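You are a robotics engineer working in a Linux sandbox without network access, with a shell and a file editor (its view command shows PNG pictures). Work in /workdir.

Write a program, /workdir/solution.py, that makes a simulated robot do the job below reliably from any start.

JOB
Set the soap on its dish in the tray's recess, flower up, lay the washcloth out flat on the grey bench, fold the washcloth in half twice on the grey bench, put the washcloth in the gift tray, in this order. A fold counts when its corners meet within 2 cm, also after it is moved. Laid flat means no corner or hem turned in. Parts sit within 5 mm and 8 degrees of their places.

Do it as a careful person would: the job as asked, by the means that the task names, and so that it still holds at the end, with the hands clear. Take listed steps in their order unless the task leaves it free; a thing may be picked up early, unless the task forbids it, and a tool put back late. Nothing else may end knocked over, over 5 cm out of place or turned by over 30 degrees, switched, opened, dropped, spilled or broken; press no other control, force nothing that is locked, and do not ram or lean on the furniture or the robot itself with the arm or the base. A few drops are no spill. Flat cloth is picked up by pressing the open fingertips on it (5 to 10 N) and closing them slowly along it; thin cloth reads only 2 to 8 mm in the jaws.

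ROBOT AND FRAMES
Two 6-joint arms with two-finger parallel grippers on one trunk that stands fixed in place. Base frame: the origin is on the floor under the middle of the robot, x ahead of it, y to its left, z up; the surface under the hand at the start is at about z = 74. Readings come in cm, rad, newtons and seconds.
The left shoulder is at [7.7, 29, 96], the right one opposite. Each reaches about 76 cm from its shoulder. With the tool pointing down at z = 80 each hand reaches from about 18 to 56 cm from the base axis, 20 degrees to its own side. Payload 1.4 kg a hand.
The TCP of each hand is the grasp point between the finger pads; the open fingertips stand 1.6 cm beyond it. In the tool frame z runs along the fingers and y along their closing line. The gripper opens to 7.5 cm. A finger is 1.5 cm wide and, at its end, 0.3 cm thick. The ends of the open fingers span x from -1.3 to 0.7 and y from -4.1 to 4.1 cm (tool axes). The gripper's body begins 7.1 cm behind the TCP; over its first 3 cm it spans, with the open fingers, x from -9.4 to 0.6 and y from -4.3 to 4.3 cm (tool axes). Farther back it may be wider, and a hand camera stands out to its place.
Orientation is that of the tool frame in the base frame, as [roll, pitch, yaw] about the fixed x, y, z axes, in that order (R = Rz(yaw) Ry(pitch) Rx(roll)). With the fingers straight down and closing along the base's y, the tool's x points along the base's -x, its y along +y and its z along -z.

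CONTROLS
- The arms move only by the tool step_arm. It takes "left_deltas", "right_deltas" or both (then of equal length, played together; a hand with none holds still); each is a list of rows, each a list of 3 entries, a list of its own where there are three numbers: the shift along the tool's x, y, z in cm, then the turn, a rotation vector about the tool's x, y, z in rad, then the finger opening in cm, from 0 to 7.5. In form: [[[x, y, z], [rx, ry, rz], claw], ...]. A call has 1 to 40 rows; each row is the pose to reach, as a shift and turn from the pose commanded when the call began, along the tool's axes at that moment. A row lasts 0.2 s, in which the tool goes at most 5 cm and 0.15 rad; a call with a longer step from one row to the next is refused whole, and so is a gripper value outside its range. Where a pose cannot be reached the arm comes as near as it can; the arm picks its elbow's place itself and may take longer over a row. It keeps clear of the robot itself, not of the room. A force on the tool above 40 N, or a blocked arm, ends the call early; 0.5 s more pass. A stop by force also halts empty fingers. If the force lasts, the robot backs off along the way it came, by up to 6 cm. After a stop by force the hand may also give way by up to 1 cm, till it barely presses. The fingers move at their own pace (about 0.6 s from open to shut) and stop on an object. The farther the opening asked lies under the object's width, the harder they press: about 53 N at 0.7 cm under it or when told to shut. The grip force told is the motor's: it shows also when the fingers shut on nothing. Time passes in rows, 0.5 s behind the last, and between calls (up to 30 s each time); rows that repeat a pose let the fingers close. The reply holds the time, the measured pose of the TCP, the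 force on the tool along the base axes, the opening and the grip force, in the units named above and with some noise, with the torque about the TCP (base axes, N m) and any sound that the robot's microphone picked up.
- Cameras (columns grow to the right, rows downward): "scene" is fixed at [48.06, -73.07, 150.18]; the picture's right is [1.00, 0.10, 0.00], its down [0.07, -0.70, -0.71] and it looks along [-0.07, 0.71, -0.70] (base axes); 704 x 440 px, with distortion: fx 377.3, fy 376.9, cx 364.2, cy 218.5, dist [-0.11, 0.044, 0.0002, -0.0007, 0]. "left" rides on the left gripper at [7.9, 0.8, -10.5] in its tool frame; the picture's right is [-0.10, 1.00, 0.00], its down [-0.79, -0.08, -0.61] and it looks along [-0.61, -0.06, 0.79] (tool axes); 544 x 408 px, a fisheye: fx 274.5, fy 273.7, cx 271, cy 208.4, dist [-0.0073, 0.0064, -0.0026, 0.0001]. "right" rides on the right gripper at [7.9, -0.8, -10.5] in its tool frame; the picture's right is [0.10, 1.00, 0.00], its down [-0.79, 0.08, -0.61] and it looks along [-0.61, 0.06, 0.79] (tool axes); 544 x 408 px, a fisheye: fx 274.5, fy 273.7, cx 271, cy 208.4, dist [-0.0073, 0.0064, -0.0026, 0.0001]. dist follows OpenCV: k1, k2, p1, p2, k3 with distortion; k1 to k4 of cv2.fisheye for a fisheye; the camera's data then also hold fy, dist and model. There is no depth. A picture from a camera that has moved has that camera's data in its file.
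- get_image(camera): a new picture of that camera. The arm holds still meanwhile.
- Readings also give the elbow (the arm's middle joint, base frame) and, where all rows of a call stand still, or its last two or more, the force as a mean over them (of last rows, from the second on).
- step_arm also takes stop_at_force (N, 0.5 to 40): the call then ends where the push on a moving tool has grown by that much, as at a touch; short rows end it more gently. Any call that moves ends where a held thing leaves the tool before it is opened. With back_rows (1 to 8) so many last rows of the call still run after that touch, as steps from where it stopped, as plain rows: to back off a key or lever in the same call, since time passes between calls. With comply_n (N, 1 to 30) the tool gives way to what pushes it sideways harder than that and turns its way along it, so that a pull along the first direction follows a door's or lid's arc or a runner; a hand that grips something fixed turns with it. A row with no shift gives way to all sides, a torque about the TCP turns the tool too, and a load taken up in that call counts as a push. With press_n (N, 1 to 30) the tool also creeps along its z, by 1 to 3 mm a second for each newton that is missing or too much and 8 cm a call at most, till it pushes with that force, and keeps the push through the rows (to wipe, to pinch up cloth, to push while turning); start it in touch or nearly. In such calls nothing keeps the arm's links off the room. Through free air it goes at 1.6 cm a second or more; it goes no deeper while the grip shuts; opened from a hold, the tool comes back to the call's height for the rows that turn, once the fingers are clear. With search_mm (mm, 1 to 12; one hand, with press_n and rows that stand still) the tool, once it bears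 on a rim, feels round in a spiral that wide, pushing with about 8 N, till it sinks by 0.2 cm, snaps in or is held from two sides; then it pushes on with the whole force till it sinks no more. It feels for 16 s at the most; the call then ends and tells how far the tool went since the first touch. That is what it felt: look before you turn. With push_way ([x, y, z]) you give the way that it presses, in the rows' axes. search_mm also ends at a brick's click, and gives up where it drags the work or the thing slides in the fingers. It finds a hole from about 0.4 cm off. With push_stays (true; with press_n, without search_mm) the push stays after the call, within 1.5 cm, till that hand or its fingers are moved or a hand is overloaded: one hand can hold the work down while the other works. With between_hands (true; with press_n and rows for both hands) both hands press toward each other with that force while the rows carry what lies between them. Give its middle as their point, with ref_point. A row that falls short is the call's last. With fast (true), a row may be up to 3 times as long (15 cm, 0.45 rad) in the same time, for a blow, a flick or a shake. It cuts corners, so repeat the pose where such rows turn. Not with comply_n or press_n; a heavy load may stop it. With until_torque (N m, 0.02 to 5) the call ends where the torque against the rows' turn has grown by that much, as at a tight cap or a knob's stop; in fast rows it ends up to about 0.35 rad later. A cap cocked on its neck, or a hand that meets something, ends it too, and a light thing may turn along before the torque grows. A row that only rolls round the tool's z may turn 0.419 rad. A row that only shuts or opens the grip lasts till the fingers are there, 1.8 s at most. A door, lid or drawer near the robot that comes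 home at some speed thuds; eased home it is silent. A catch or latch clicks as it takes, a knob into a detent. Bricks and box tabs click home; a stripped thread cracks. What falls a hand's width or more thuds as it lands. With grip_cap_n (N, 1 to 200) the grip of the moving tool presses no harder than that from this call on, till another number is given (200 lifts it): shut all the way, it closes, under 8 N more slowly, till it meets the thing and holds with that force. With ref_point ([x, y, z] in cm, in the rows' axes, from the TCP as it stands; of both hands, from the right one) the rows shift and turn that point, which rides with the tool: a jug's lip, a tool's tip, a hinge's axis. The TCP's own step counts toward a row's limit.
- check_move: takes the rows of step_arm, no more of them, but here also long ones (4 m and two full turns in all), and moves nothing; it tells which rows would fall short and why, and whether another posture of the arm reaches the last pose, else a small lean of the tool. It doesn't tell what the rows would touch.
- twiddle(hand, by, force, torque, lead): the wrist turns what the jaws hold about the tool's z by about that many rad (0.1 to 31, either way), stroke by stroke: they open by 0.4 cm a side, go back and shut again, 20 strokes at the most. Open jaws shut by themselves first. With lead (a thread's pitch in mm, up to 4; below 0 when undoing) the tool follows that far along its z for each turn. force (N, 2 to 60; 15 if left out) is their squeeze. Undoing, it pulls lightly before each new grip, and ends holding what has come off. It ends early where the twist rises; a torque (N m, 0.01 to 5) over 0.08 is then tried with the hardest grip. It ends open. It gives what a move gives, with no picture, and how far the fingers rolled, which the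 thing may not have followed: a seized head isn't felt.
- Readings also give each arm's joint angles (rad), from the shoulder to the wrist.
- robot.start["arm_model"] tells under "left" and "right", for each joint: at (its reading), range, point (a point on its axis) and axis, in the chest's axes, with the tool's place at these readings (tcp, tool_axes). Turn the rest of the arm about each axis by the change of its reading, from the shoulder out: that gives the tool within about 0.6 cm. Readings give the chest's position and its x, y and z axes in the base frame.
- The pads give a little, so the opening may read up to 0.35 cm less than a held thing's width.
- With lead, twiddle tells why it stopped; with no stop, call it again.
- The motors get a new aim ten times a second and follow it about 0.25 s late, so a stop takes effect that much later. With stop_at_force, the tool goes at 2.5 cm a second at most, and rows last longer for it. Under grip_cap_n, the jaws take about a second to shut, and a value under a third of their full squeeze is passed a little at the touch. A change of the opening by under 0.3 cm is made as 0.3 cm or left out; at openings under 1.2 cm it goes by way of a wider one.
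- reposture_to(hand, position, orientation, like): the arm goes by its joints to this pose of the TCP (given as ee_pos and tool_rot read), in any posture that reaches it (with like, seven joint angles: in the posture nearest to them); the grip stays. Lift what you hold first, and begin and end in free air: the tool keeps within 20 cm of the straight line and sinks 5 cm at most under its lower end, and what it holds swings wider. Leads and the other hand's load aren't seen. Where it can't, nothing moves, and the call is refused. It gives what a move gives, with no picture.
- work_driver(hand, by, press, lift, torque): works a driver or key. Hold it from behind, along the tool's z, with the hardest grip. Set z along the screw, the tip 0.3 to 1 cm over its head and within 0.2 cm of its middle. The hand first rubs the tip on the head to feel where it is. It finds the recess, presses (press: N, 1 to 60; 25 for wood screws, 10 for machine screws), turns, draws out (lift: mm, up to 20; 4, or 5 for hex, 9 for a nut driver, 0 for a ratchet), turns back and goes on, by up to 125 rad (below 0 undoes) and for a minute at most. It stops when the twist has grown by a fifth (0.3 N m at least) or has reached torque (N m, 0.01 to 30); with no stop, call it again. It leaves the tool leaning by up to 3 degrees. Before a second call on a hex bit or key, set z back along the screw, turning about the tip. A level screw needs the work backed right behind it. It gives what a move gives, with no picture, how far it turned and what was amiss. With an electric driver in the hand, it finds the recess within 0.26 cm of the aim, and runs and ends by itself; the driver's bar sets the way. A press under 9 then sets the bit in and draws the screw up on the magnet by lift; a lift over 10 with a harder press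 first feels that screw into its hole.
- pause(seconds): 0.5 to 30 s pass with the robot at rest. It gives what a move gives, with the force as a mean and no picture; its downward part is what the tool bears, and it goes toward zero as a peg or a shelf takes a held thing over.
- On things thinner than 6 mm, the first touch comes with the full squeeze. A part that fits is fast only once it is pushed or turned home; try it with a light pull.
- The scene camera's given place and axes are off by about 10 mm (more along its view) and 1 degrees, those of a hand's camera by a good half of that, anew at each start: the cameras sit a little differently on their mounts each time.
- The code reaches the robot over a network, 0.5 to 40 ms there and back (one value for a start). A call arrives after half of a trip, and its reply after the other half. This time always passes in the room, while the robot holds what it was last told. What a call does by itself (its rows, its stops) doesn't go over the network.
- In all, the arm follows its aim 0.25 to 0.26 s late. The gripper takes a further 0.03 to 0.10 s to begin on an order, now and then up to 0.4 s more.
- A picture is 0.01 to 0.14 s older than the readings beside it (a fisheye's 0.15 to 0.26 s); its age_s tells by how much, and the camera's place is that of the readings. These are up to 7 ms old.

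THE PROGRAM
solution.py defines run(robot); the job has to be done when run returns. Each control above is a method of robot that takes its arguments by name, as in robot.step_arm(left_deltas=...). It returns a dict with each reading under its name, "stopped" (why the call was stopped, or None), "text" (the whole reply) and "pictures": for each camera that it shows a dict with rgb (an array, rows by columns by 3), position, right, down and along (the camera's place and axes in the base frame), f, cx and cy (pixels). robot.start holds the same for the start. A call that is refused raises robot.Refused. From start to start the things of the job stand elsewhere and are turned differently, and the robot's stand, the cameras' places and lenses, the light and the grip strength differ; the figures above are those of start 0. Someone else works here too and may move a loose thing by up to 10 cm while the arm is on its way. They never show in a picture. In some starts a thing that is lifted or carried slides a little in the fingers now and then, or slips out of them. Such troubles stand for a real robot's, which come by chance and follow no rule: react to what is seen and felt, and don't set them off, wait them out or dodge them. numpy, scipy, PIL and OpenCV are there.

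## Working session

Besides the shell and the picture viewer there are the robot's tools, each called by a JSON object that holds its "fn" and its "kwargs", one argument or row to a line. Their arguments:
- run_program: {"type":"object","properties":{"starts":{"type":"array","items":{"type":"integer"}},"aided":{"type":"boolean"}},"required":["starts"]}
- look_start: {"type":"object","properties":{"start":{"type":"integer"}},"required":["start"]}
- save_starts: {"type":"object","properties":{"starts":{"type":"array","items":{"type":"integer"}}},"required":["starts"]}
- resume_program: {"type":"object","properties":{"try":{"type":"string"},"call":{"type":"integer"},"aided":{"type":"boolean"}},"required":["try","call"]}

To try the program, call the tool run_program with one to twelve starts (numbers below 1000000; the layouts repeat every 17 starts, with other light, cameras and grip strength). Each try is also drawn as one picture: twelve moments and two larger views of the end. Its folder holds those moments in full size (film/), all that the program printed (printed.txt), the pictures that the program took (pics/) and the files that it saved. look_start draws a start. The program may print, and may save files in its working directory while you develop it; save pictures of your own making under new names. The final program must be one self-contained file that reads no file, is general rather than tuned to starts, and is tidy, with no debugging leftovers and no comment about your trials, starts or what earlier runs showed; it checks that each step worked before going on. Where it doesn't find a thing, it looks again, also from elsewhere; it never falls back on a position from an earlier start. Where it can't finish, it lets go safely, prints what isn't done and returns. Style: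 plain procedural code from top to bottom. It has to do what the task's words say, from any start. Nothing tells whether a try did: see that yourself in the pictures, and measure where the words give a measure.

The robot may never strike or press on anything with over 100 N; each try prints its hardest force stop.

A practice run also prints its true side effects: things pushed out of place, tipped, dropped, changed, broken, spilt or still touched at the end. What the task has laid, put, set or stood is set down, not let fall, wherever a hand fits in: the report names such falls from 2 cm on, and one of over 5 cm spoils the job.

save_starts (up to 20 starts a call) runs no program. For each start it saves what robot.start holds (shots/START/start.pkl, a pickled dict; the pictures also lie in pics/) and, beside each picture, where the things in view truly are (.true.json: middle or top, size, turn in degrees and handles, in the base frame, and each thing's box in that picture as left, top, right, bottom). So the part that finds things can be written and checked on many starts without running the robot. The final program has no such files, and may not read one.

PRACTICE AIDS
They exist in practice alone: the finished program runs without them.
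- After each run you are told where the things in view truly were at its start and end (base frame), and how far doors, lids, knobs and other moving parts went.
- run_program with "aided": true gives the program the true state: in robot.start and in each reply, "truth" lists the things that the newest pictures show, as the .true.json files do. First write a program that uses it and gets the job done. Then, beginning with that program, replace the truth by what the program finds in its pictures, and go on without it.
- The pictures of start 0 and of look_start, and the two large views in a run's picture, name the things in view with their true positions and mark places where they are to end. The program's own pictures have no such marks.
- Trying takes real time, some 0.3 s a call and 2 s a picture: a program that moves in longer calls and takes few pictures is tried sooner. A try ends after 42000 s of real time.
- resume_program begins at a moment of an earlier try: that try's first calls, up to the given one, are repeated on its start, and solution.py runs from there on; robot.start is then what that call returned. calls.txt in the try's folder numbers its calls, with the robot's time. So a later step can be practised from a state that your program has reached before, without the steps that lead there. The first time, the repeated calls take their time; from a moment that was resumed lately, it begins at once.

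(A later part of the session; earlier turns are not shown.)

```bash
cd /workdir; cat src/60_cloth.py src/80_fold.py
```

```text
# ---------------------------------------------------------------- seeing the cloth

CLOTH_Z = BENCH_Z + CLOTH_LAYER
OUTLINE_STEP = 0.25


def cloth_shape(views, z=CLOTH_Z):
    """The cloth's silhouette on a level: its middle, area and outline, and where that outline is truly seen."""
    layers = np.array([mapped(view, "cloth", z) for view in views])
    known = np.isfinite(layers).sum(0)
    mask = (np.nansum(layers, 0) > 0.55 * known) & (known > 0) & (MAP[..., 0] > world["front"] - 4)
    mask = cv2.morphologyEx(mask.astype(np.uint8), cv2.MORPH_CLOSE, np.ones((3, 3), np.uint8))
    count, labels, stats, _ = cv2.connectedComponentsWithStats(mask)
    if count < 2 or stats[1:, cv2.CC_STAT_AREA].max() * MAP_CELL ** 2 < 25:
        return None
    mask = labels == 1 + stats[1:, cv2.CC_STAT_AREA].argmax()
    contour = max(cv2.findContours(mask.astype(np.uint8), cv2.RETR_EXTERNAL, cv2.CHAIN_APPROX_NONE)[0], key=len)[:, 0]
    points = gaussian_filter1d(MAP[contour[:, 1], contour[:, 0]], 1.5, axis=0, mode="wrap")
    way = np.r_[0, np.cumsum(length(np.diff(points, axis=0)))]
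    points = np.array([np.interp(np.arange(0, way[-1], OUTLINE_STEP), way, column) for column in points.T]).T
    area = cv2.contourArea(points.astype(np.float32), oriented=True)
    points = points if area > 0 else points[::-1]
    tangents = unit(np.roll(points, -2, 0) - np.roll(points, 2, 0))
    points = points + MAP_CELL / 2 * tangents @ [[0, -1], [1, 0]]
    return {"points": points, "tangents": tangents, "seen": on_map(distance_to(known == 0), points) > 0.6,
            "middle": MAP[mask].mean(0), "area": abs(area), "mask": mask}


def seen_shape(views, z=CLOTH_Z):
    shape = cloth_shape(views, z)
    if shape is None:
        raise Mishap("the washcloth is not where it was expected")
    return shape


def bends(shape, reach=4.0):
    """At each point of the outline: the angle it makes, the way inward, and how crooked its two edges are."""
    points, steps = shape["points"], int(reach / OUTLINE_STEP)
    edges, crooked, seen = [], 0.0, shape["seen"].copy()
    for sense in (-1, 1):
        near, far = np.roll(points, 3 * sense, 0), np.roll(points, steps * sense, 0)
        edges.append(unit(far - near))
        for i in range(steps):
            off = np.roll(points, i * sense, 0) - near
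            crooked = np.maximum(crooked, np.abs(off[:, 0] * edges[-1][:, 1] - off[:, 1] * edges[-1][:, 0]))
            seen &= np.roll(shape["seen"], i * sense)
    angles = (heading(edges[1].T) - heading(edges[0].T)) % 360
    return angles, unit(edges[0] + edges[1]), np.where(seen, crooked, 9.0)


def farthest(shape, way):
    return shape["points"][np.argmax(shape["points"] @ way)]


def fit_corner(shape, corner, ways, span=7.0):
    """Fits the two edges that leave a corner about along these ways. Gives corner and ways, or None."""
    for reach in (2.5, 1.0, 0.5):
        lines = []
        for way in ways:
            along, off = (shape["points"] - corner) @ way, (shape["points"] - corner) @ across(way)
            near = (shape["seen"] & (along > 1.2) & (along < span) & (np.abs(off) < reach + 0.1 * along)
                    & (np.abs(shape["tangents"] @ way) > 0.8))
            if near.sum() < 8:
                return None
            slope, shift = np.polyfit(along[near], off[near], 1)
            lines.append((corner + shift * across(way), unit(way + np.clip(slope, -0.35, 0.35) * across(way))))
        (first, first_way), (second, second_way) = lines
        corner = first + first_way * np.linalg.lstsq(np.c_[first_way, -second_way], second - first, rcond=None)[0][0]
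    return corner, first_way, second_way


def fit_sheet(shape):
    """The four corners of a silhouette that is about a rectangle: near left, near right, far right, far left."""
    middle, _, turn = cv2.minAreaRect(shape["points"].astype(np.float32))
    ahead = towards(wrap(turn, 90))
    corners = []
    for forth, aside in ((-1, 1), (-1, -1), (1, -1), (1, 1)):
        ways = -forth * ahead, -aside * across(ahead)
        tip = farthest(shape, -ways[0] - ways[1])
        fit = fit_corner(shape, tip, ways)
        corners.append(tip if fit is None or length(fit[0] - tip) > 3 else fit[0])
    return np.array(corners)


def sheet_axes(corners):
    """The way ahead and the way to the left along a sheet's edges."""
    ahead = corners[2] + corners[3] - corners[0] - corners[1]
    left = corners[0] + corners[3] - corners[1] - corners[2]
    ahead = unit(ahead - across(left))
    return ahead, across(ahead)


def sheet_faults(shape, corners):
    """A sheet's sides (left, near, right, far), and how far its silhouette strays from their outline."""
    outline = corners.astype(np.float32)
    strays = [abs(cv2.pointPolygonTest(outline, tuple(point), True)) for point in shape["points"][shape["seen"]]]
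    blunt = max(length(shape["points"] - corner).min() for corner in corners)
    return length(corners - np.roll(corners, 1, 0)), max(strays), blunt


def look_down(place, z=CLOTH_Z):
    """Looks at the bench about a place with both hands' cameras, and gives the cloth's silhouette."""
    x, y = np.clip(place[0] - 7, 26, 52), np.clip(place[1], -22, 18)
    low = {hand: raised(aim_of(hand), 86 - aim_of(hand)[2]) for hand in HANDS if aim_of(hand)[2] < 85}
    if low:
        move_both(low)
    move_both({hand: pose_at([x, y + 14 * SIDE[hand]], 102, 0, opening=OPEN) for hand in HANDS})
    return cloth_shape([look(hand) for hand in HANDS], z)


def measure_sheet(place, z=CLOTH_Z):
    """The corners, sides and faults of the cloth, which lies about at a place."""
    shape = look_down(place, z)
    if shape is None:
        raise Mishap("the washcloth is not where it was laid")
    corners = fit_sheet(shape)
    return (corners, *sheet_faults(shape, corners))


def find_cloth():
    """The cloth's silhouette, wherever it lies."""
    park(*HANDS)
    shape = cloth_shape([check_boxes()], BENCH_Z + 1.5)
    for place in ([] if shape is None else [shape["middle"]]) + [(45, 0), (45, -25), (58, 10)]:
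        shape = look_down(place)
        if shape is not None and length(shape["middle"] - place) > 8:
            shape = look_down(shape["middle"])
        if shape is not None:
            return shape
    raise GiveUp("the washcloth was not found")


def find_lane():
    """The y of the middle and of the right side of the bare strip between the tray and the board."""
    near = (world["front"] + 2 < MAP[..., 0]) & (MAP[..., 0] < max(world["front"] + 34, 57))
    right = MAP[near & (beyond_box(MAP, world["tray"], TRAY_SIZE) < 0), 1].max(initial=-40)
    board = np.zeros_like(near) if world["board"] is None else beyond_box(MAP, world["board"], BOARD_SIZE) < 0
    left = MAP[near & board & (MAP[..., 1] > right), 1].min(initial=right + 42)
    return max((left + right) / 2 + 0.5, right + CLOTH_SIDE / 2 + 2.5), right

# ---------------------------------------------------------------- folding the cloth and laying it in

# A hem that is let go comes to lie this much beyond its depth in the jaws. The first fold is laid askew by
# about half of what the inner layer gains on the outer one in the second.
HEM_FALL, FIRST_SKEW = {"left": 0.65, "right": 1.05}, 0.7
END_DEPTH, END_ASIDE, END_FALL = 4.6, 6.5, -0.25
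CREASE_DEPTH, CREASE_AHEAD = 5.5, 0.5
HALF = CLOTH_SIDE / 2

# The held crease's way into the tray: how far short of its place, and how high over the floor.
TRAY_WAY = ((14.5, 7.2), (9.0, 6.2), (3.0, 4.6), (0.5, 3.4), (-0.6, 2.0))


def sight_corner(hand, ways):
    """The corner that the held hem is to come down on."""
    shape = seen_shape([look(hand)], BENCH_Z + 0.2)
    low = shape["points"][shape["seen"] & (length(shape["points"] - aim_of(hand)[:2]) < 20)]
    fit = fit_corner(shape, low[np.argmin(low @ (ways[0] + ways[1]))], ways) if len(low) else None
    if fit is None:
        raise Mishap("the corner to fold onto is not seen")
    return fit[0]


def top_corner(view, corner, ways):
    """The corner of a stack's top layer, whose face is lighter than the layers that show beyond its edges."""
    light = np.log(cv2.GaussianBlur(view["gray"], (0, 0), 1.0) + 5)
    slants, along, depths = np.meshgrid(np.linspace(-0.3, 0.3, 13), np.linspace(0.5, 3.5, 16),
                                        np.arange(-3.0, 4.0, 0.1), indexing="ij")
    for way, inward in (ways, ways[::-1]) * 2:
        points = corner + along[..., None] * way + (depths + slants * along)[..., None] * inward
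        pixels = project(view, np.insert(points, 2, BENCH_Z + 2.4, -1))
        rise = np.median(gaussian_filter1d(sample(light, pixels), 1.2, order=1), 1).max(0)
        edges = (rise > max(0.006, rise.max() / 4)) & (rise >= np.roll(rise, 1)) & (rise > np.roll(rise, -1))
        if edges.any():
            corner = corner + depths[0, 0, edges][-1] * inward
    return corner


def corners_apart(hand, lowest, ways):
    """How far the lowest, the outermost and the top corner of a stack lie from one another."""
    outermost, *ways = sight_from_outside(hand, lowest, ways)
    corners = np.array([lowest, outermost, top_corner(look(hand), outermost, ways)])
    return length(corners[:, None] - corners).max()


def fold_in_half(corners, leeway):
    """Folds the near edge onto the far one, with both hands. Gives the corners of the doubled cloth."""
    ahead, left = sheet_axes(corners)
    take_near_corners(corners)
    far = corners[2:, 0].mean() - 5
    back = np.clip(far - max(world["front"] + 19, 49), 0, aim_of("left")[0] - 26)
    lifted = {hand: pose_at(aim_of(hand)[:2] - back * ahead, 83, *aim_of(hand)[3:5]) for hand in HANDS}
    carry({hand: [pose, shifted(pose, np.r_[(far - back - 11 - pose[0]) * ahead, -1])]
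           for hand, pose in lifted.items()}, step=1.5)
    targets = [sight_corner(hand, (-ahead, -SIDE[hand] * left)) for hand in HANDS]
    left = unit(targets[0] - targets[1])
    ahead = -across(left)
    middle = np.mean(targets, 0) - HEM_DEPTH * ahead + FIRST_SKEW * left
    width = length(aim_of("left")[:2] - aim_of("right")[:2])
    paths = {hand: [pose_at(middle + SIDE[hand] * width / 2 * left - (HEM_FALL[hand] + short) * ahead, z,
                            heading(ahead) - 90 * SIDE[hand], HEM_PITCH)
                    for short, z in ((2.5, 80), (0.5, 77.5), (0, 75.6))] for hand in HANDS}
    carry(paths, step=1.2)
    arrive({hand: path[-1] for hand, path in paths.items()})
    let_go({hand: ahead for hand in HANDS})
    world["corner"] = targets[1]
    for hand, target in zip(HANDS, targets):
        pat(hand, target + FIRST_SKEW * left, unit(-ahead - SIDE[hand] * left), BENCH_Z + 1.0)
    corners, sides, strays, blunt = measure_sheet(middle - 4 * ahead, BENCH_Z + 0.5)
    print(f"folded once with sides {sides.round(1)}, straying {strays:.1f} cm, blunt by {blunt:.1f} cm")
    if np.any(np.abs(sides - [HALF + 0.3, CLOTH_SIDE + 1.1] * 2) > np.array([1.1, 1.4] * 2) + leeway) or blunt > 1.7 + leeway:
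        raise Mishap("the first fold is not true")
    return corners


def fold_again(corners, leeway):
    """Folds the right end onto the left one, with the right hand. Gives the corners of the stack."""
    ahead, left = sheet_axes(corners)
    park("left")
    back = max(corners[3, 1] - max(find_lane()[1] + HALF + 7.5, 8), 0)
    last = corners[3] - (back + END_DEPTH - 2) * left - (END_ASIDE - 1) * ahead
    last = pitched("right", pose_at(last, 76, heading(ahead)))
    pitch = 30 if last is None else last[4]
    take_edge("right", corners[2], left, -ahead, END_ASIDE, heading(ahead), pitch, layers=2, depth=END_DEPTH)
    pose = pose_at(aim_of("right")[:2] - back * left, 83, *aim_of("right")[3:5])
    carry({"right": [pose]}, step=1.5)
    world["corner"], right, _ = sight_from_outside("left", corners[3] - (back + 1.0) * left, (-left, -ahead))
    park("left")
    ahead = across(right)
    goal = world["corner"] + (END_DEPTH + END_FALL) * right - END_ASIDE * ahead
    stations = ((12, 82.5), (2.5, 80.5), (0.5, 78), (0, 76.3))
    path = [pose_at(goal + short * right, z, heading(ahead), pose[4]) for short, z in stations]
    carry({"right": path}, step=1.2)
    arrive({"right": path[-1]})
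    let_go({"right": -right}, OPEN)
    move("right", pose_at([32, -18], 96, 0, opening=OPEN))
    pat("left", world["corner"], unit(right - ahead), BENCH_Z + 2.0)
    apart = corners_apart("left", world["corner"], (right, -ahead))
    corners, sides, _, _ = measure_sheet(world["corner"] + HALF / 2 * (right - ahead), BENCH_Z + 1.0)
    print(f"folded twice with sides {sides.round(1)} and corners {apart:.1f} cm apart")
    if np.abs(sides - HALF - 0.4).max() > 2.2 + leeway or apart > 2.3 + leeway:
        raise Mishap("the second fold is not true")
    return corners


def lay_in_tray(corners, leeway):
    """Takes the stack by its crease and draws it over the tray's rim, so that its corners trail taut."""
    ahead, left = sheet_axes(corners)
    park(*HANDS)
    check_boxes()
    grip = np.array([CREASE_AHEAD, CREASE_DEPTH - HALF / 2 - 0.4])
    held = corners.mean(0) + grip @ [ahead, left]
    stations = [on_tray(COMPARTMENT + np.r_[grip + [0, short], z]) for short, z in TRAY_WAY]
    poses = [pose_at(held, BENCH_Z + 1.5, heading(ahead))] + [pose_at(place, *place[2:]) for place in stations]
    poses = [pitched("right", pose) for pose in poses]
    if any(pose is None for pose in poses):
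        raise GiveUp("the tray is out of reach")
    pitch = max(pose[4] for pose in poses)
    travel("right", pose_at(held - 2 * left, BENCH_Z + 7.5, heading(ahead), pitch, opening=OPEN))
    if not scoop("right", held - CREASE_DEPTH * left, left, heading(ahead), pitch, 4, CREASE_DEPTH):
        raise Mishap("the folded washcloth was not taken whole")
    pitch = aim_of("right")[4]
    lifted = pose_at(held - 1.5 * left, stations[0][2], heading(ahead), pitch)
    carry({"right": [lifted] + [pose_at(place, *place[2:], pitch) for place in stations]}, step=1.3)
    tray_left = across(towards(stations[-1][3]))
    press("right", 5, [aim_of("right")] * 8)
    let_go({"right": -tray_left}, 5.5)
    world["corner"] = on_tray(COMPARTMENT + [HALF / 2, HALF / 2, 0])[:2]
    check_in_tray(on_tray(COMPARTMENT), leeway)


def check_in_tray(middle, leeway):
    """Looks down at the stack, from as near as the hand stays upright, and sees that it lies square inside."""
    poses = [pose_at(placed(middle, [-back, 0, 0]), 96, middle[3], opening=OPEN) for back in np.arange(4.0, 16.0)]
    travel("right", next((pose for pose in poses if reachable("right", pose, 8.0)), poses[-1]))
    shape = seen_shape([look("right")], middle[2] + 1.2)
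    corners = fit_sheet(shape)
    sides, strays, blunt = sheet_faults(shape, corners)
    print(f"laid in with sides {sides.round(1)}, straying {strays:.1f} cm, blunt by {blunt:.1f} cm")
    outside = beyond_box(corners, middle, np.full(2, COMPARTMENT_SIDE)).max()
    if max(np.abs(sides - HALF - 0.8).max() - 2.7, outside - 0.8, blunt - 2.2) > leeway:
        raise Mishap("the folded washcloth does not lie neatly in the tray")


# ---------------------------------------------------------------- the job

CLOTH_ATTEMPTS, LATEST_ATTEMPT = 6, 2400


def free_hands():
    """Lowers what the hands still hold to the bench, lets go and draws them back."""
    holding = [hand for hand in HANDS if LEAST_OPENING[1] < opening_of(hand) < 2.5]
    for hand in set(HANDS) - set(holding):
        set_opening(hand, OPEN)
        park(hand)
    if holding:
        middle = find_lane()[0]
        width = min(length(aim_of("left")[:2] - aim_of("right")[:2]) - 3, 24) if len(holding) == 2 else 0.0
        for z in (max(aim_of(holding[0])[2], 88), BENCH_Z + 3):
            goals = {hand: pose_at([world["front"] + 16, middle + SIDE[hand] * width / 2], z, *aim_of(hand)[3:5])
                     for hand in holding}
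            for _ in range(3):
                if not move_both(goals, step=2.0):
                    break
                come_to_rest(holding[0])
        play({hand: [opened(aim_of(hand), OPEN)] * 3 for hand in holding})
        park(*holding)


def pack_cloth():
    """Spreads, folds and packs the cloth, and starts over where a check fails; each time a little less strictly."""
    for attempt in range(CLOTH_ATTEMPTS):
        leeway = 0.2 * attempt
        try:
            corners = fold_in_half(lay_flat(), leeway)
            lay_in_tray(fold_again(corners, leeway), leeway)
            return
        except Mishap as mishap:
            print(f"starting over with the washcloth: {mishap}")
            free_hands()
        if state["readings"]["time_s"] > LATEST_ATTEMPT:
            break
    raise GiveUp("the washcloth would not come out right")


def run(robot):
    begin(robot)
    to_do = {"dish": "dish in the recess", "soap": "soap on the dish",
             "cloth": "washcloth laid flat, folded twice and in the tray"}
    try:
        calibrate()
        put_in_tray("dish")
        del to_do["dish"]
        put_in_tray("soap")
        soap = to_do.pop("soap")
        pack_cloth()
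        to_do = {"soap": soap + " still"}
        put_in_tray("soap", within=0.55)
        to_do.clear()
    except (GiveUp, Mishap, robot.Refused) as trouble:
        print(f"stopped: {trouble}")
    free_hands()
    print("not done: " + "; ".join(to_do.values()) if to_do else "all done")
```

```bash
cd /workdir; cat src/70_spread.py; cat dev/off.py dev/raw.py dev/harness.py dev/d8.py dev/mk.py
```

```text
# ---------------------------------------------------------------- taking hold of the cloth

AHEAD, LEFT = np.array([1.0, 0.0]), np.array([0.0, 1.0])
CLOTH_GRIP = 45
HEM_DEPTH, HEM_ASIDE, HEM_PITCH = 3.3, 1.3, 24
TIP_DEPTH = 3.6
LEAST_OPENING = {1: 0.12, 2: 0.52, 4: 0.9}


def holds_cloth(hand):
    return opening_of(hand) > LEAST_OPENING[1]


def pinch(hand, place, yaw, opening):
    """Presses the open fingertips on the cloth and closes them along it. Tells whether they hold it."""
    level = level_under("cloth", np.asarray(place)) + CLOTH_LAYER
    poses = (pitched(hand, pose_at(place, level + 1.0, yaw + turn, opening=opening), most=46)
             for turn in (0, 15, -15, 30, -30, 45, -45))
    pose = next((pose for pose in poses if pose is not None), None)
    if pose is None or travel(hand, raised(pose, 3), height=level + 8) or not settle(hand, pose, 0.25, tries=2):
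        return False
    openings = [opening] * 8 + list(np.arange(opening - 0.4, 1.4, -0.4)) + [0] * 4
    press(hand, 8, [opened(aim_of(hand), gap) for gap in openings], grip_cap_n=CLOTH_GRIP)
    lift_off(hand, 2.0)
    return holds_cloth(hand)


def scoop(hand, edge, inward, yaw, pitch, layers, depth):
    """One fingertip pins the cloth, the other pushes its edge up against it. Tells whether they hold it."""
    thickness = CLOTH_LAYER * layers - 0.08
    pinned = edge + depth * inward
    sense = np.sign(inward @ across(towards(yaw)))

    def closed_to(opening):
        roll = np.degrees(np.arcsin(min(thickness / np.clip(opening, 1.5, depth), 0.35)))
        return pose_at(pinned - inward * opening / 2, BENCH_Z + 1.0 + thickness / 2, yaw, pitch, sense * roll, opening)

    openings = np.arange(depth + 1.3, 1.2, -0.4)
    for opening in openings[[0, -1]]:
        pose = pitched(hand, closed_to(opening))
        if pose is None:
            return False
        pitch = pose[4]
    first = closed_to(openings[0])
    if not settle(hand, first, within=0.2, tries=2):
        return False
    slack = aim_of(hand) - first
    rows = [first] * 8 + [closed_to(opening) for opening in openings[1:]] + [opened(closed_to(0.4 * layers), 0)] * 3
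    press(hand, 8, [row + slack for row in rows], grip_cap_n=CLOTH_GRIP)
    lift_off(hand, 2.0)
    return opening_of(hand) > LEAST_OPENING[layers]


def camera_over(hand, place, yaws, z=BENCH_Z + 7.5):
    """The most upright pose, at this height and one of these yaws, that has the hand's camera over a place."""
    out = towards(outward(hand, place))
    best = (np.inf, None)
    for yaw in yaws:
        for beyond in np.arange(-10.0, 8.0):
            pose = pose_at(place + beyond * out - (tool_axes(yaw, 0, 0) @ CAMERA)[:2], z, yaw, opening=OPEN)
            lean = needed_lean(hand, pose)
            if lean is not None and clear_of_beam(pose, 0.5):
                miss = length(pose[:2] + (leant_axes(hand, pose, lean) @ CAMERA)[:2] - place) + abs(lean) / 10
                best = min(best, (miss, pose), key=lambda pair: pair[0])
    if best[1] is None:
        raise Mishap("the washcloth lies too far off")
    return best[1]


def sight_from_outside(hand, corner, ways):
    """Fits a corner of several layers in a view from outside, where the upper ones do not hide the lowest."""
    for _ in range(3):
        pose = camera_over(hand, corner - 4.0 * ways[0] - 2.5 * ways[1], -SIDE[hand] * np.arange(90, 136, 15))
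        travel(hand, pose, height=pose[2] + 3 * (length(aim_of(hand)[:2] - pose[:2]) > 8))
        shape = seen_shape([look(hand)], CLOTH_Z + 0.1)
        tip = farthest(shape, -ways[0] - ways[1])
        fit = fit_corner(shape, corner if length(tip - corner) < 2.5 else tip, ways)
        if fit is not None and length(fit[0] - corner) < 3.0:
            return fit
        corner = tip
    raise Mishap("the washcloth's corner is not seen")


def take_edge(hand, corner, inward, sideways, aside, yaw, pitch=0.0, layers=1, depth=HEM_DEPTH):
    """Takes the cloth by an edge, so far aside from its corner, after a close look at that corner."""
    def hover():
        above = pose_at(corner + 1.5 * inward + aside * sideways, BENCH_Z + 7, yaw, pitch, opening=OPEN)
        travel(hand, above, height=BENCH_Z + 7)

    for _ in range(3):
        if layers > 1:
            fit = sight_from_outside(hand, corner, (inward, sideways))
            hover()
        else:
            hover()
            fit = fit_corner(seen_shape([look(hand)], BENCH_Z + 0.2), corner, (inward, sideways))
        corner, edge_way = (corner, sideways) if fit is None else (fit[0], fit[2])
        if scoop(hand, corner + aside * edge_way, inward, yaw, pitch, layers, depth):
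            return
        let_go({hand: -inward})
    raise Mishap(f"the {hand} hand did not get hold of the washcloth's edge")


def pat(hand, corner, inward, level):
    """Presses a corner, which springs up when it is let go, flat with the fingertips."""
    place = corner + 3.5 * inward
    yaw = reached_yaw(hand, place, heading(inward) + 90)
    if yaw is not None:
        pose = pitched(hand, pose_at(place, BENCH_Z + 1.2, yaw, opening=2.5))
        travel(hand, raised(pose, level + 2.2 - pose[2]), height=level + 6)
        press(hand, 8, [aim_of(hand)] * 14)
        lift_off(hand, 6.0, step=1.5)


def carry(paths, step=3.0):
    """Takes the hands that hold the cloth through these poses."""
    legs = zip(*[zip([aim_of(hand)] + goals, goals) for hand, goals in paths.items()])
    rows = {hand: [] for hand in paths}
    for leg in legs:
        count = max(len(line(start, goal, step)) for start, goal in leg)
        for hand, (start, goal) in zip(paths, leg):
            rows[hand] += list(np.linspace(start, goal, count + 1)[1:])
    if play(rows) or not all(holds_cloth(hand) for hand in paths):
        raise Mishap("the washcloth slipped from the fingers")


def arrive(goals):
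    """Works off what the joints' friction has left of the way to these poses."""
    misses = {hand: goal[:3] - true_tool(hand)[0] for hand, goal in goals.items()}
    if 0.15 < max(length(miss) for miss in misses.values()) < 2.5:
        move_both({hand: shifted(aim_of(hand), 0.8 * miss) for hand, miss in misses.items()})


def let_go(ways, opening=7.0):
    """Opens the hands, each giving way to the side on which the held hem is to fall, and rises."""
    play({hand: [opened(shifted(aim_of(hand), way * gap / 2), gap) for gap in np.linspace(0, opening, 5)[1:]]
          + [opened(shifted(aim_of(hand), way * opening / 2), opening)] * 2 for hand, way in ways.items()})
    move_both({hand: raised(aim_of(hand), 7) for hand in ways}, step=2.0)


def abreast(stations, middle, width, turns):
    """Poses for both hands, side by side at each x and z, with their own yaw and pitch."""
    return {hand: [pose_at([x, middle + SIDE[hand] * width / 2], z, *turns[hand]) for x, z in stations] for hand in HANDS}


# ---------------------------------------------------------------- laying the cloth out flat

def likely_corners(shape, hint, missed):
    """Points of the cloth's outline with their ways inward, those most like a corner first."""
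    angles, inward, crooked = bends(shape)
    points = shape["points"]
    reach = length(points - arms["right"]["base"][:2])
    merit = length(points - shape["middle"]) / 5 - np.abs(angles - 88) / 20 - np.minimum(crooked, 1.0) / 0.3
    merit -= reach / 12 + np.maximum(reach - 55, 0) / 2 + np.maximum(world["front"] - points[:, 0], 0)
    merit -= sum(length(points - tip) < 3 for tip in missed) * 1.5
    if hint is not None:
        merit += 6 * ramp(length(points - hint), 4.0, 1.0)
    return [(points[i], inward[i] if 45 < angles[i] < 150 else unit(shape["middle"] - points[i])) for i in np.argsort(-merit)]


def reached_yaw(hand, place, yaw):
    """This yaw or the opposite one, whichever the hand reaches a place on the bench with, or None."""
    out = outward(hand, place)
    turns = sorted(wrap(yaw - out + np.array([0, 180])), key=abs)
    return next((out + turn for turn in turns if pitched(hand, pose_at(place, BENCH_Z + 1.2, out + turn)) is not None), None)


def take_a_corner(hint=None, lies_open=False):
    """The right hand takes the likeliest corner. Gives the yaws for trailing the cloth and for spreading it.

    With the first, the cloth's upper face looks to the left; with the second, it hangs ahead and to the left.
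    """
    missed = []
    for attempt in range(6):
        shape = find_cloth()
        park("left")
        for tip, way in likely_corners(shape, hint, missed):
            clear = beyond_box(tip - 1.5 * way, world["tray"], TRAY_SIZE) > 2 and (tip - 1.5 * way)[0] > world["front"] + 1.5
            yaw = reached_yaw("right", tip + 1.5 * way, heading(way) + 90)
            if clear and yaw is not None and (lies_open or attempt > 1):
                travel("right", pose_at(tip + 1.5 * way, BENCH_Z + 7, yaw, opening=OPEN))
                held, yaws = scoop("right", tip, way, yaw, 0.0, 1, TIP_DEPTH), (-10.0, -45.0)
                break
            place = tip + (2.3 + 0.3 * attempt) * way
            yaw = reached_yaw("right", place, heading(way))
            if yaw is not None:
                held = pinch("right", place, yaw, 3.5 + 0.5 * attempt)
                yaws = (75.0, 45.0) if towards(yaw) @ way > 0 else (-65.0, -55.0)
                break
        else:
            break
        if held:
            if beyond_box(tip, world["tray"], TRAY_SIZE) < 0:
                high = raised(aim_of("right"), 30)
                carry({"right": [high, shifted(high, 22 * LEFT)]})
            return yaws
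        missed.append(tip)
        let_go({"right": 0 * way})
    raise Mishap("no corner of the washcloth could be taken")


def sight_trail(place):
    """Looks at the trailing cloth with the left hand's camera. Gives its silhouette and its tip."""
    for _ in range(2):
        travel("left", pose_at(place - 6 * AHEAD, 99, -10, opening=OPEN))
        shape = seen_shape([look("left")])
        at = np.argmax(shape["points"] @ LEFT)
        place = shape["points"][at] - 2 * AHEAD
        if np.roll(shape["seen"], 12 - at)[:25].all():
            break
    return shape, shape["points"][at]


def trail_out(middle, yaw):
    """Hangs the cloth from the right hand and drags it along the bench. Gives its silhouette and its length."""
    start = np.array([max(world["front"] + 15, 42), min(middle + 18, 19)])
    stations = [(start - way * LEFT, z) for way, z in ((14, 95), *[(0, 116)] * 5, (4, 113), (40, 88), (44, 86))]
    carry({"right": [pose_at(place, z, max(yaw, outward("right", place) - 105)) for place, z in stations]})
    shape, tip = sight_trail(start - 5 * LEFT)
    trail = length(tip - stations[-1][0])
    print(f"the cloth trails {trail:.1f} cm")
    return shape, trail


def take_lowest_corner(middle, trail):
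    """What hangs lowest is a corner: trailed the other way, it comes to lie before the right hand, which takes it."""
    park("left")
    top = min(BENCH_Z + max(trail, 18.0) + 7, 116)
    stations = ((-11, 116), *[(-13, top)] * 5, (3, top - 12), (14, top - 20), (14, 77))
    carry({"right": [pose_at([max(world["front"] + 13, 40), middle + y], z, 20) for y, z in stations]})
    let_go({"right": 0 * LEFT}, 4.0)
    return take_a_corner(farthest(find_cloth(), -LEFT), lies_open=True)


def take_beside_tip(shape):
    """The left hand takes the trailing cloth on its far edge, a hand's width from the tip. Tells whether it did."""
    for attempt in range(3):
        points = shape["points"]
        at = np.argmax(points @ LEFT) - int((7.0 - attempt) / OUTLINE_STEP)
        inward = across(unit(points[(at + 6) % len(points)] - points[at - 6]))
        place = points[at] + 1.5 * inward
        yaw = min(wrap(heading(inward) - 20, 180) + 20, outward("left", place) + 100)
        if pinch("left", place, yaw, 4.0 + attempt):
            return True
        let_go({"left": 0 * inward})
        shape = sight_trail(place)[0]
    return False


def take_neighbouring_corner(middle, yaw):
    """Drags the cloth down doubled askew, which frees a corner next to the held one, and takes that.

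    Gives the distance between the two corners, or None where no corner came free.
    """
    middle, end = max(middle, -6.0), np.clip(world["front"] + 29, 57, 59)
    turns = {"left": (0, 0), "right": (yaw + 5, 0)}
    carry(abreast([(42, 101)], middle, 28.5, turns))
    carry(abreast([(26, 102)] * 4 + [(29, 99), (end - 6, 80), (end, 76.5)], middle, 30.5, turns))
    let_go({"left": 0 * LEFT}, 3.0)
    move("left", pose_at([end - 19, middle + 4], 96, -20, opening=OPEN))
    shape, held = seen_shape([look("left")]), true_tool("right")[0][:2]
    angles, _, crooked = bends(shape)
    span = length(shape["points"] - held)
    best = np.argmin(shape["points"][:, 0] / 3 + np.abs(angles - 90) / 20 + np.minimum(crooked, 1.0) / 0.25
                     + np.abs(span - 26.5) / 2)
    print(f"the next corner makes {angles[best]:.0f} degrees, {span[best]:.1f} cm from the held one")
    if not (55 < angles[best] < 130 and 20 < span[best] < 30):
        return None
    corner = shape["points"][best]
    to_held = unit(held - corner)
    yaw = heading(to_held)
    pitch = next((pitch for pitch in (24, 16, 8) if clear_of_beam(pose_at(corner, BENCH_Z + 1, yaw, pitch), 1.5)), 0)
    take_edge("left", corner, across(to_held), to_held, HEM_ASIDE, yaw, pitch)
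    return span[best]


def take_two_corners(middle):
    """Gets two neighbouring corners into the hands. Gives the right hand's yaw and the corners' distance."""
    yaws = take_a_corner(world.pop("corner", None))
    for _ in range(5):
        shape, trail = trail_out(middle, yaws[0])
        if trail > 31.0 and take_beside_tip(shape):
            span = take_neighbouring_corner(middle, yaws[1])
            if span is not None:
                return yaws[1], span
        yaws = take_lowest_corner(middle, trail)
    raise Mishap("two neighbouring corners of the washcloth were not found")


def lay_toward_robot(middle, width, turns):
    """Lifts the cloth by two neighbouring corners, brushes its hem back and lays it down. Gives its middle."""
    end = max(world["front"] + 3.5, 26) + HEM_DEPTH + 0.5
    start = max(np.mean([aim_of(hand)[0] for hand in HANDS]), end + 10)
    carry(abreast([(start, 100), (end + 30, 104), (end + 32, 104)] + [(end + 32, 104)] * 6, middle, width - 0.5, turns))
    carry(abreast([(end + 31, 100), (end + 24, 97.5), (end + 3, 77.5), (end, 75.4)], middle, width, turns), step=2.2)
    let_go({hand: -AHEAD * (turns[hand][1] == HEM_PITCH) for hand in HANDS}, 6.0)
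    world["corner"] = np.array([end - HEM_DEPTH, middle + CLOTH_SIDE / 2])
    return world["corner"] + CLOTH_SIDE / 2 * (AHEAD - LEFT)


def take_near_corners(corners):
    ahead, left = sheet_axes(corners)
    for hand, corner in zip(HANDS, corners):
        take_edge(hand, corner, ahead, -SIDE[hand] * left, HEM_ASIDE, heading(ahead) - 90 * SIDE[hand], HEM_PITCH)


def lay_flat():
    """Lays the cloth out flat between tray and board, from however it lies. Gives its corners."""
    check_boxes()
    middle = find_lane()[0]
    yaw, span = take_two_corners(middle)
    by_hems = {hand: (-90 * SIDE[hand], HEM_PITCH) for hand in HANDS}
    place = lay_toward_robot(middle, min(span + 0.5, 25.0), dict(by_hems, right=(yaw, 14 * (yaw > 0))))
    shortest = 14.5
    for attempt in range(5):
        corners, sides, strays, blunt = measure_sheet(place)
        print(f"laid out with sides {sides.round(1)}, straying {strays:.1f} cm, blunt by {blunt:.1f} cm")
        if attempt > 0 and sides.min() > CLOTH_SIDE - 0.45 - 0.25 * attempt and strays < 1.3 and blunt < 1.2:
            return corners
        if attempt == 4 or sides[1] < 21 or sides.min() < min(shortest + 1.5, CLOTH_SIDE - 3):
            break
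        shortest = sides.min()
        take_near_corners(corners)
        apart = length(true_tool("left")[0] - true_tool("right")[0])
        place = lay_toward_robot(middle, min(CLOTH_SIDE - 2 * HEM_ASIDE + 0.3, apart + 3.5), by_hems)
    raise Mishap("the washcloth did not come to lie flat")


def uncover(thing):
    """Lifts the cloth off a thing that may lie under it and puts it down clear of that."""
    hidden = find_cloth()["middle"]
    yaw = take_a_corner()[1]
    carry({"right": [pose_at([max(world["front"] + 12, 40), find_lane()[0] - 4], z, yaw) for z in (98, 117)]})
    view = look("scene")
    found = spot_thing(view, thing)
    room = np.min([length(MAP - (hidden if found is None else found[:2])) - 6, MAP[..., 0] - world["front"],
                   beyond_box(MAP, world["tray"], TRAY_SIZE)], 0)
    if world["board"] is not None:
        room = np.minimum(room, beyond_box(MAP, world["board"], BOARD_SIZE) + 2)
    reach = length(MAP - arms["right"]["base"][:2])
    pile = MAP.reshape(-1, 2)[np.argmax(room - np.maximum(reach - 60, 0) - 50 * (MAP[..., 1] < world["tray"][1]))]
    ends = [pile + 11 * towards(outward("right", pile) + turn) for turn in range(90, 271, 15)]
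    end = max(ends, key=lambda end: on_map(room, [end])[0])
    carry({"right": [pose_at(pile, 117, yaw), pose_at(pile, 87, yaw), pose_at(end, BENCH_Z + 2, yaw)]})
    let_go({"right": 0 * end}, 4.0)
    world["corner"] = end + 1.5 * unit(end - pile)
"""offline: from off import *; V=load('runs/006_start0') -> views (made lazily)"""
import sys,pickle,glob,os,time
os.chdir('/workdir')
exec(''.join(open(f).read() for f in sorted(glob.glob('src/*.py'))))
np.set_printoptions(precision=2,suppress=True,linewidth=200)
from sheet import sheet
class _R: pass
def load(run):
    L=pickle.load(open((run if run.startswith('runs') else 'runs/'+run)+'/log.pkl','rb')); r=_R(); r.start=L['start']; begin(r); c=L['cal']
    for h in HANDS: arms[h].update(c['arms'][h]); set_errors(h,arms[h]['errors'])
    state.update(bench_tint=c['tint']); world.update(c['world'])
    if c['scene'] is not None: state['scene_errors']=c['scene']
    return L['views']
def mv(e):
    state['readings']=e['readings']; v=make_view(e['camera'],e['picture']); v['e']=e; return v
def top(e,centre,half=30,cell=0.15,z=74.3,marks=True):
    v=e if 'eye' in e else mv(e); e=v['e']; g=make_grid(np.array(centre)-half,np.array(centre)+half,cell)[::-1,::-1]
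    im=np.nan_to_num(top_view(v,e['picture']['rgb'][:,:,::-1].astype(np.float32),g,z)).astype(np.uint8).copy()
    px=lambda p:tuple(int(x) for x in((g[0,0]-np.array(p)[:2])/cell)[::-1])
    t=e['truth'].get('washcloth')
    if t and marks:
        for i,c in enumerate(t['own_corners']):
            q=on_level(v,project(v,np.array(c))[None],z)[0]; cv2.circle(im,px(q),3,(0,0,255),-1); cv2.putText(im,str(i),px(q),0,.6,(0,255,255),2)
    return im,px
"""raw.py RUNGLOBS TAGREGEX cols width [marks] : raw pictures w/ true corners"""
import sys,re; sys.path.insert(0,'/workdir/dev')
from off import *
a=sys.argv[1:]+[None]*5; ims=[]; W=int(a[3] or 400)
if os.path.exists('viz/a.png'): os.remove('viz/a.png')
for run in sum([sorted(glob.glob('runs/'+g)) for g in a[0].split(',')],[]):
    V=load(run)
    for k,e in enumerate(V):
        if re.search(a[1],f"{k}:{e['camera']}:{e['tag']}:"):
            im=e['picture']['rgb'][:,:,::-1].copy(); v=mv(e)
            if a[4]!='0':
                for i,c in enumerate(e['truth']['washcloth']['own_corners']): cv2.circle(im,tuple(int(x) for x in project(v,np.array(c))),2,(0,0,255),-1)
            im=cv2.resize(im,(W,W*3//4),interpolation=cv2.INTER_AREA)
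            cv2.putText(im,f"s{run.split('start')[1]} {k} {e['camera'][0]} {e['tag'][-26:]}",(3,14),0,.45,(0,255,255),1); ims.append(im)
print(len(ims)); sheet(ims,int(a[2] or 4),'viz/a.png')

# ================================================================ DEV HARNESS
import re, builtins, os, pickle, traceback, time
np.set_printoptions(precision=1, suppress=True, linewidth=200)
DEV = {'tag': '', 'views': [], 'truth': {}, 'calls': 0, 'log': [], 'odd': []}
def print(*a):
    with open('out.txt', 'a') as f: builtins.print('[%.0f #%d]' % (state.get('readings', {}).get('time_s', 0), DEV['calls']), *a, file=f)
def tag(t): DEV['tag'] = t
def _truth(r):
    t = r.get('truth')
    if isinstance(t, dict): t = t.get('things')
    for x in t or []: DEV['truth'][x['name']] = x
def truth(n): return DEV['truth'].get(n)
class Proxy:
    def __init__(s, r): s.r = r; s.start = r.start; s.Refused = r.Refused; _truth(r.start)
    def __getattr__(s, n):
        def f(**k):
            DEV['calls'] += 1
            r = getattr(s.r, n)(**k); _truth(r)
            if r.get('stopped'): print('STOPPED', DEV['tag'], r['stopped'], {a: b for a, b in k.items() if 'deltas' not in a})
            odd = [l for l in r.get('text', '').splitlines() if not re.match(r'(time_s|left_|right_|chest|left joints|right joints|picture|truth|scene:|left:|right:)', l)]
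            if odd and n != 'get_image' and not r.get('stopped'): DEV['odd'].append((DEV['calls'], DEV['tag'], odd))
            if any('short' in l or 'reach' in l for l in odd): print('ODD', DEV['tag'], ' / '.join(odd)[:300])
            if n != 'get_image': DEV['log'].append((DEV['calls'], DEV['tag'], {a: b for a, b in r.items() if a not in ('pictures', 'truth', 'text')}))
            return r
        return f
_make_view = make_view
def make_view(camera, picture):
    v = _make_view(camera, picture)
    who = '>'.join(DEV['stack'])
    DEV['views'].append(dict(camera=camera, picture=picture, readings={a: b for a, b in state['readings'].items() if a not in ('pictures', 'truth', 'text')},
        tag=DEV['tag'] or who, who=who, truth=dict(DEV['truth']), call=DEV['calls'], world=pickle.loads(pickle.dumps(world))))
    return v
def cal_state():
    return dict(arms={h: {k: arms[h][k] for k in ('errors', 'tip', 'mount') if k in arms[h]} for h in HANDS}, scene=state.get('scene_errors'), tint=state['bench_tint'], world=dict(world))
def load_cal(c):
    for h in HANDS:
        arms[h].update(c['arms'][h]); set_errors(h, arms[h]['errors']); take_bearings(h)
    state.update(scene_errors=c['scene'], bench_tint=c['tint']); world.update(c['world'])
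def key_of(robot): return '%.2f_%.1f_%.1f' % (robot.start['pictures']['scene']['f'], *robot.start['pictures']['scene']['position'][:2])
def quick_cal():
    k = key_of(state['robot'])
    if k in CALS:
        load_cal(pickle.loads(CALS[k])); move_both({h: opened(rest_pose(h), OPEN) for h in HANDS})
    else:
        calibrate(); pickle.dump((k, cal_state()), open('cal.pkl', 'wb'))
def corners(t=''):
    c = truth('washcloth'); C = np.array(c['own_corners'])
    print(t, 'corners', C.tolist(), 'open', c['lies_open'], 'top', c['top_z'], 'sides', length(C - np.roll(C, 1, 0)))
    return C
def _traced(name):
    f = globals()[name]
    def g(*a, **k):
        DEV['stack'].append(name); DEV['tag'] = '>'.join(DEV['stack'][-3:])
        try:
            r = f(*a, **k)
            if name in HOOK and DEV['truth']: HOOK[name](r, *a)
            if name in ('pick_up', 'set_down', 'pinch', 'scoop', 'plan_move', 'draw_nearer'):
                print('.', name, a[0], r if name != 'plan_move' else r and (r[:2], r[2].round(1).tolist()), *([opening_of(a[0])] if a[0] in HANDS else []))
            return r
        finally:
            DEV['stack'].pop(); DEV['tag'] = '>'.join(DEV['stack'][-3:])
    globals()[name] = g
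def _seated(r, thing, *a):
    if not DEV['views'][-1]['who'].endswith('seated'): return
    t = truth('wooden gift tray'); d = truth('soap dish' if thing == 'dish' else 'round soap'); y = wrap(t['yaw'], 180)
    print('TRUE', thing, r, np.round((np.array(d['centre'][:2]) - t['centre'][:2]) @ yawed(y)[:2, :2] - RECESS[:2], 2).tolist(), d['foot_top_z'][0], 'tilt', d['tilt'])
def _sheet(*a):
    c = truth('washcloth'); C = np.array(c['own_corners']); D = length(C[:, None] - C)
    print('TRUE cloth', C.tolist(), 'open', c['lies_open'], 'top', c['top_z'], 'gaps', np.sort(D[np.triu_indices(4, 1)]))
HOOK = {'seated': _seated, 'measure_sheet': _sheet, 'lay_in_tray': _sheet} if True else {}
DEV['stack'] = []
for _n in 'set_into_tray calibrate find_thing pick_up set_down seated draw_nearer plan_move uncover pinch scoop take_edge take_a_corner take_lowest_corner check_in_tray trail_out take_beside_tip take_neighbouring_corner lay_toward_robot lay_flat measure_sheet sight_corner fold_in_half fold_again lay_in_tray find_cloth check_in_hand'.split():
    if _n in globals(): _traced(_n)
_run = globals().get('run')
def run(robot):
    r = Proxy(robot)
    try:
        if 'exp' in globals():
            begin(r); exp(r)
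        else: _run(r)
    except Exception:
        print(traceback.format_exc()[-1500:])
    finally:
        pickle.dump(dict(views=DEV['views'], cal=cal_state(), start={a: b for a, b in robot.start.items() if a != 'pictures'}, log=DEV['log'], odd=DEV['odd']), open('log.pkl', 'wb'))
def own(): return np.array(truth('washcloth')['own_corners'])
def rel(ahead):
    C = own()[DEV['order']]; return np.c_[(C[1:, :2] - C[0, :2]) @ np.c_[ahead, -across(ahead)], C[1:, 2] - C[0, 2]].round(1).tolist()
def spread_xy():
    C = own()[:, :2]; return round(length(C[:, None] - C).max(), 2)
_fold1 = fold_in_half
def fold_in_half(corners, *a):
    C = own(); near = np.argsort(C[:, 0])[:2]; far = np.argsort(C[:, 0])[2:]
    Cc, B = near[np.argsort(C[near, 1])]; D, A = far[np.argsort(C[far, 1])]; DEV['order'] = [A, B, Cc, D]
    r = _fold1(corners, *a); C = own()[DEV['order']]; print('FOLD1', (C[1] - C[0]).round(1), (C[2] - C[3]).round(1))
    return r
_lay = lay_in_tray
def lay_in_tray(corners, *a):
    print('FOLDED', rel(sheet_axes(corners)[0]), 'spread', spread_xy())
    try: _lay(corners, *a)
    finally:
        m = on_tray(COMPARTMENT); print('INTRAY', rel(towards(m[3])), 'spread', spread_xy(), 'at', ((np.array(truth('washcloth')['centre'][:2]) - m[:2]) @ yawed(m[3])[:2, :2]).round(1), 'top', truth('washcloth')['top_z'])
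import sys,glob,pickle,os
os.chdir('/workdir')
s=''.join(open(f).read() for f in sorted(glob.glob('src/*.py')))
if len(sys.argv)>1:
    s+=open('dev/harness.py').read()
    cals={};starts={}
    for f in sorted(glob.glob('runs/*/cal.pkl')):
        k,c=pickle.load(open(f,'rb')); cals[k]=pickle.dumps(c); starts[k]=int(f.split('start')[1].split('/')[0])
    if sys.argv[1]!='log':
        d=open(sys.argv[1]).read()
        s+=('CALS=%r\nSTARTS=%r\n'%(cals,starts) if 'CALS' in d else '')+d
open('solution.py','w').write(s); compile(s,'solution.py','exec')
```

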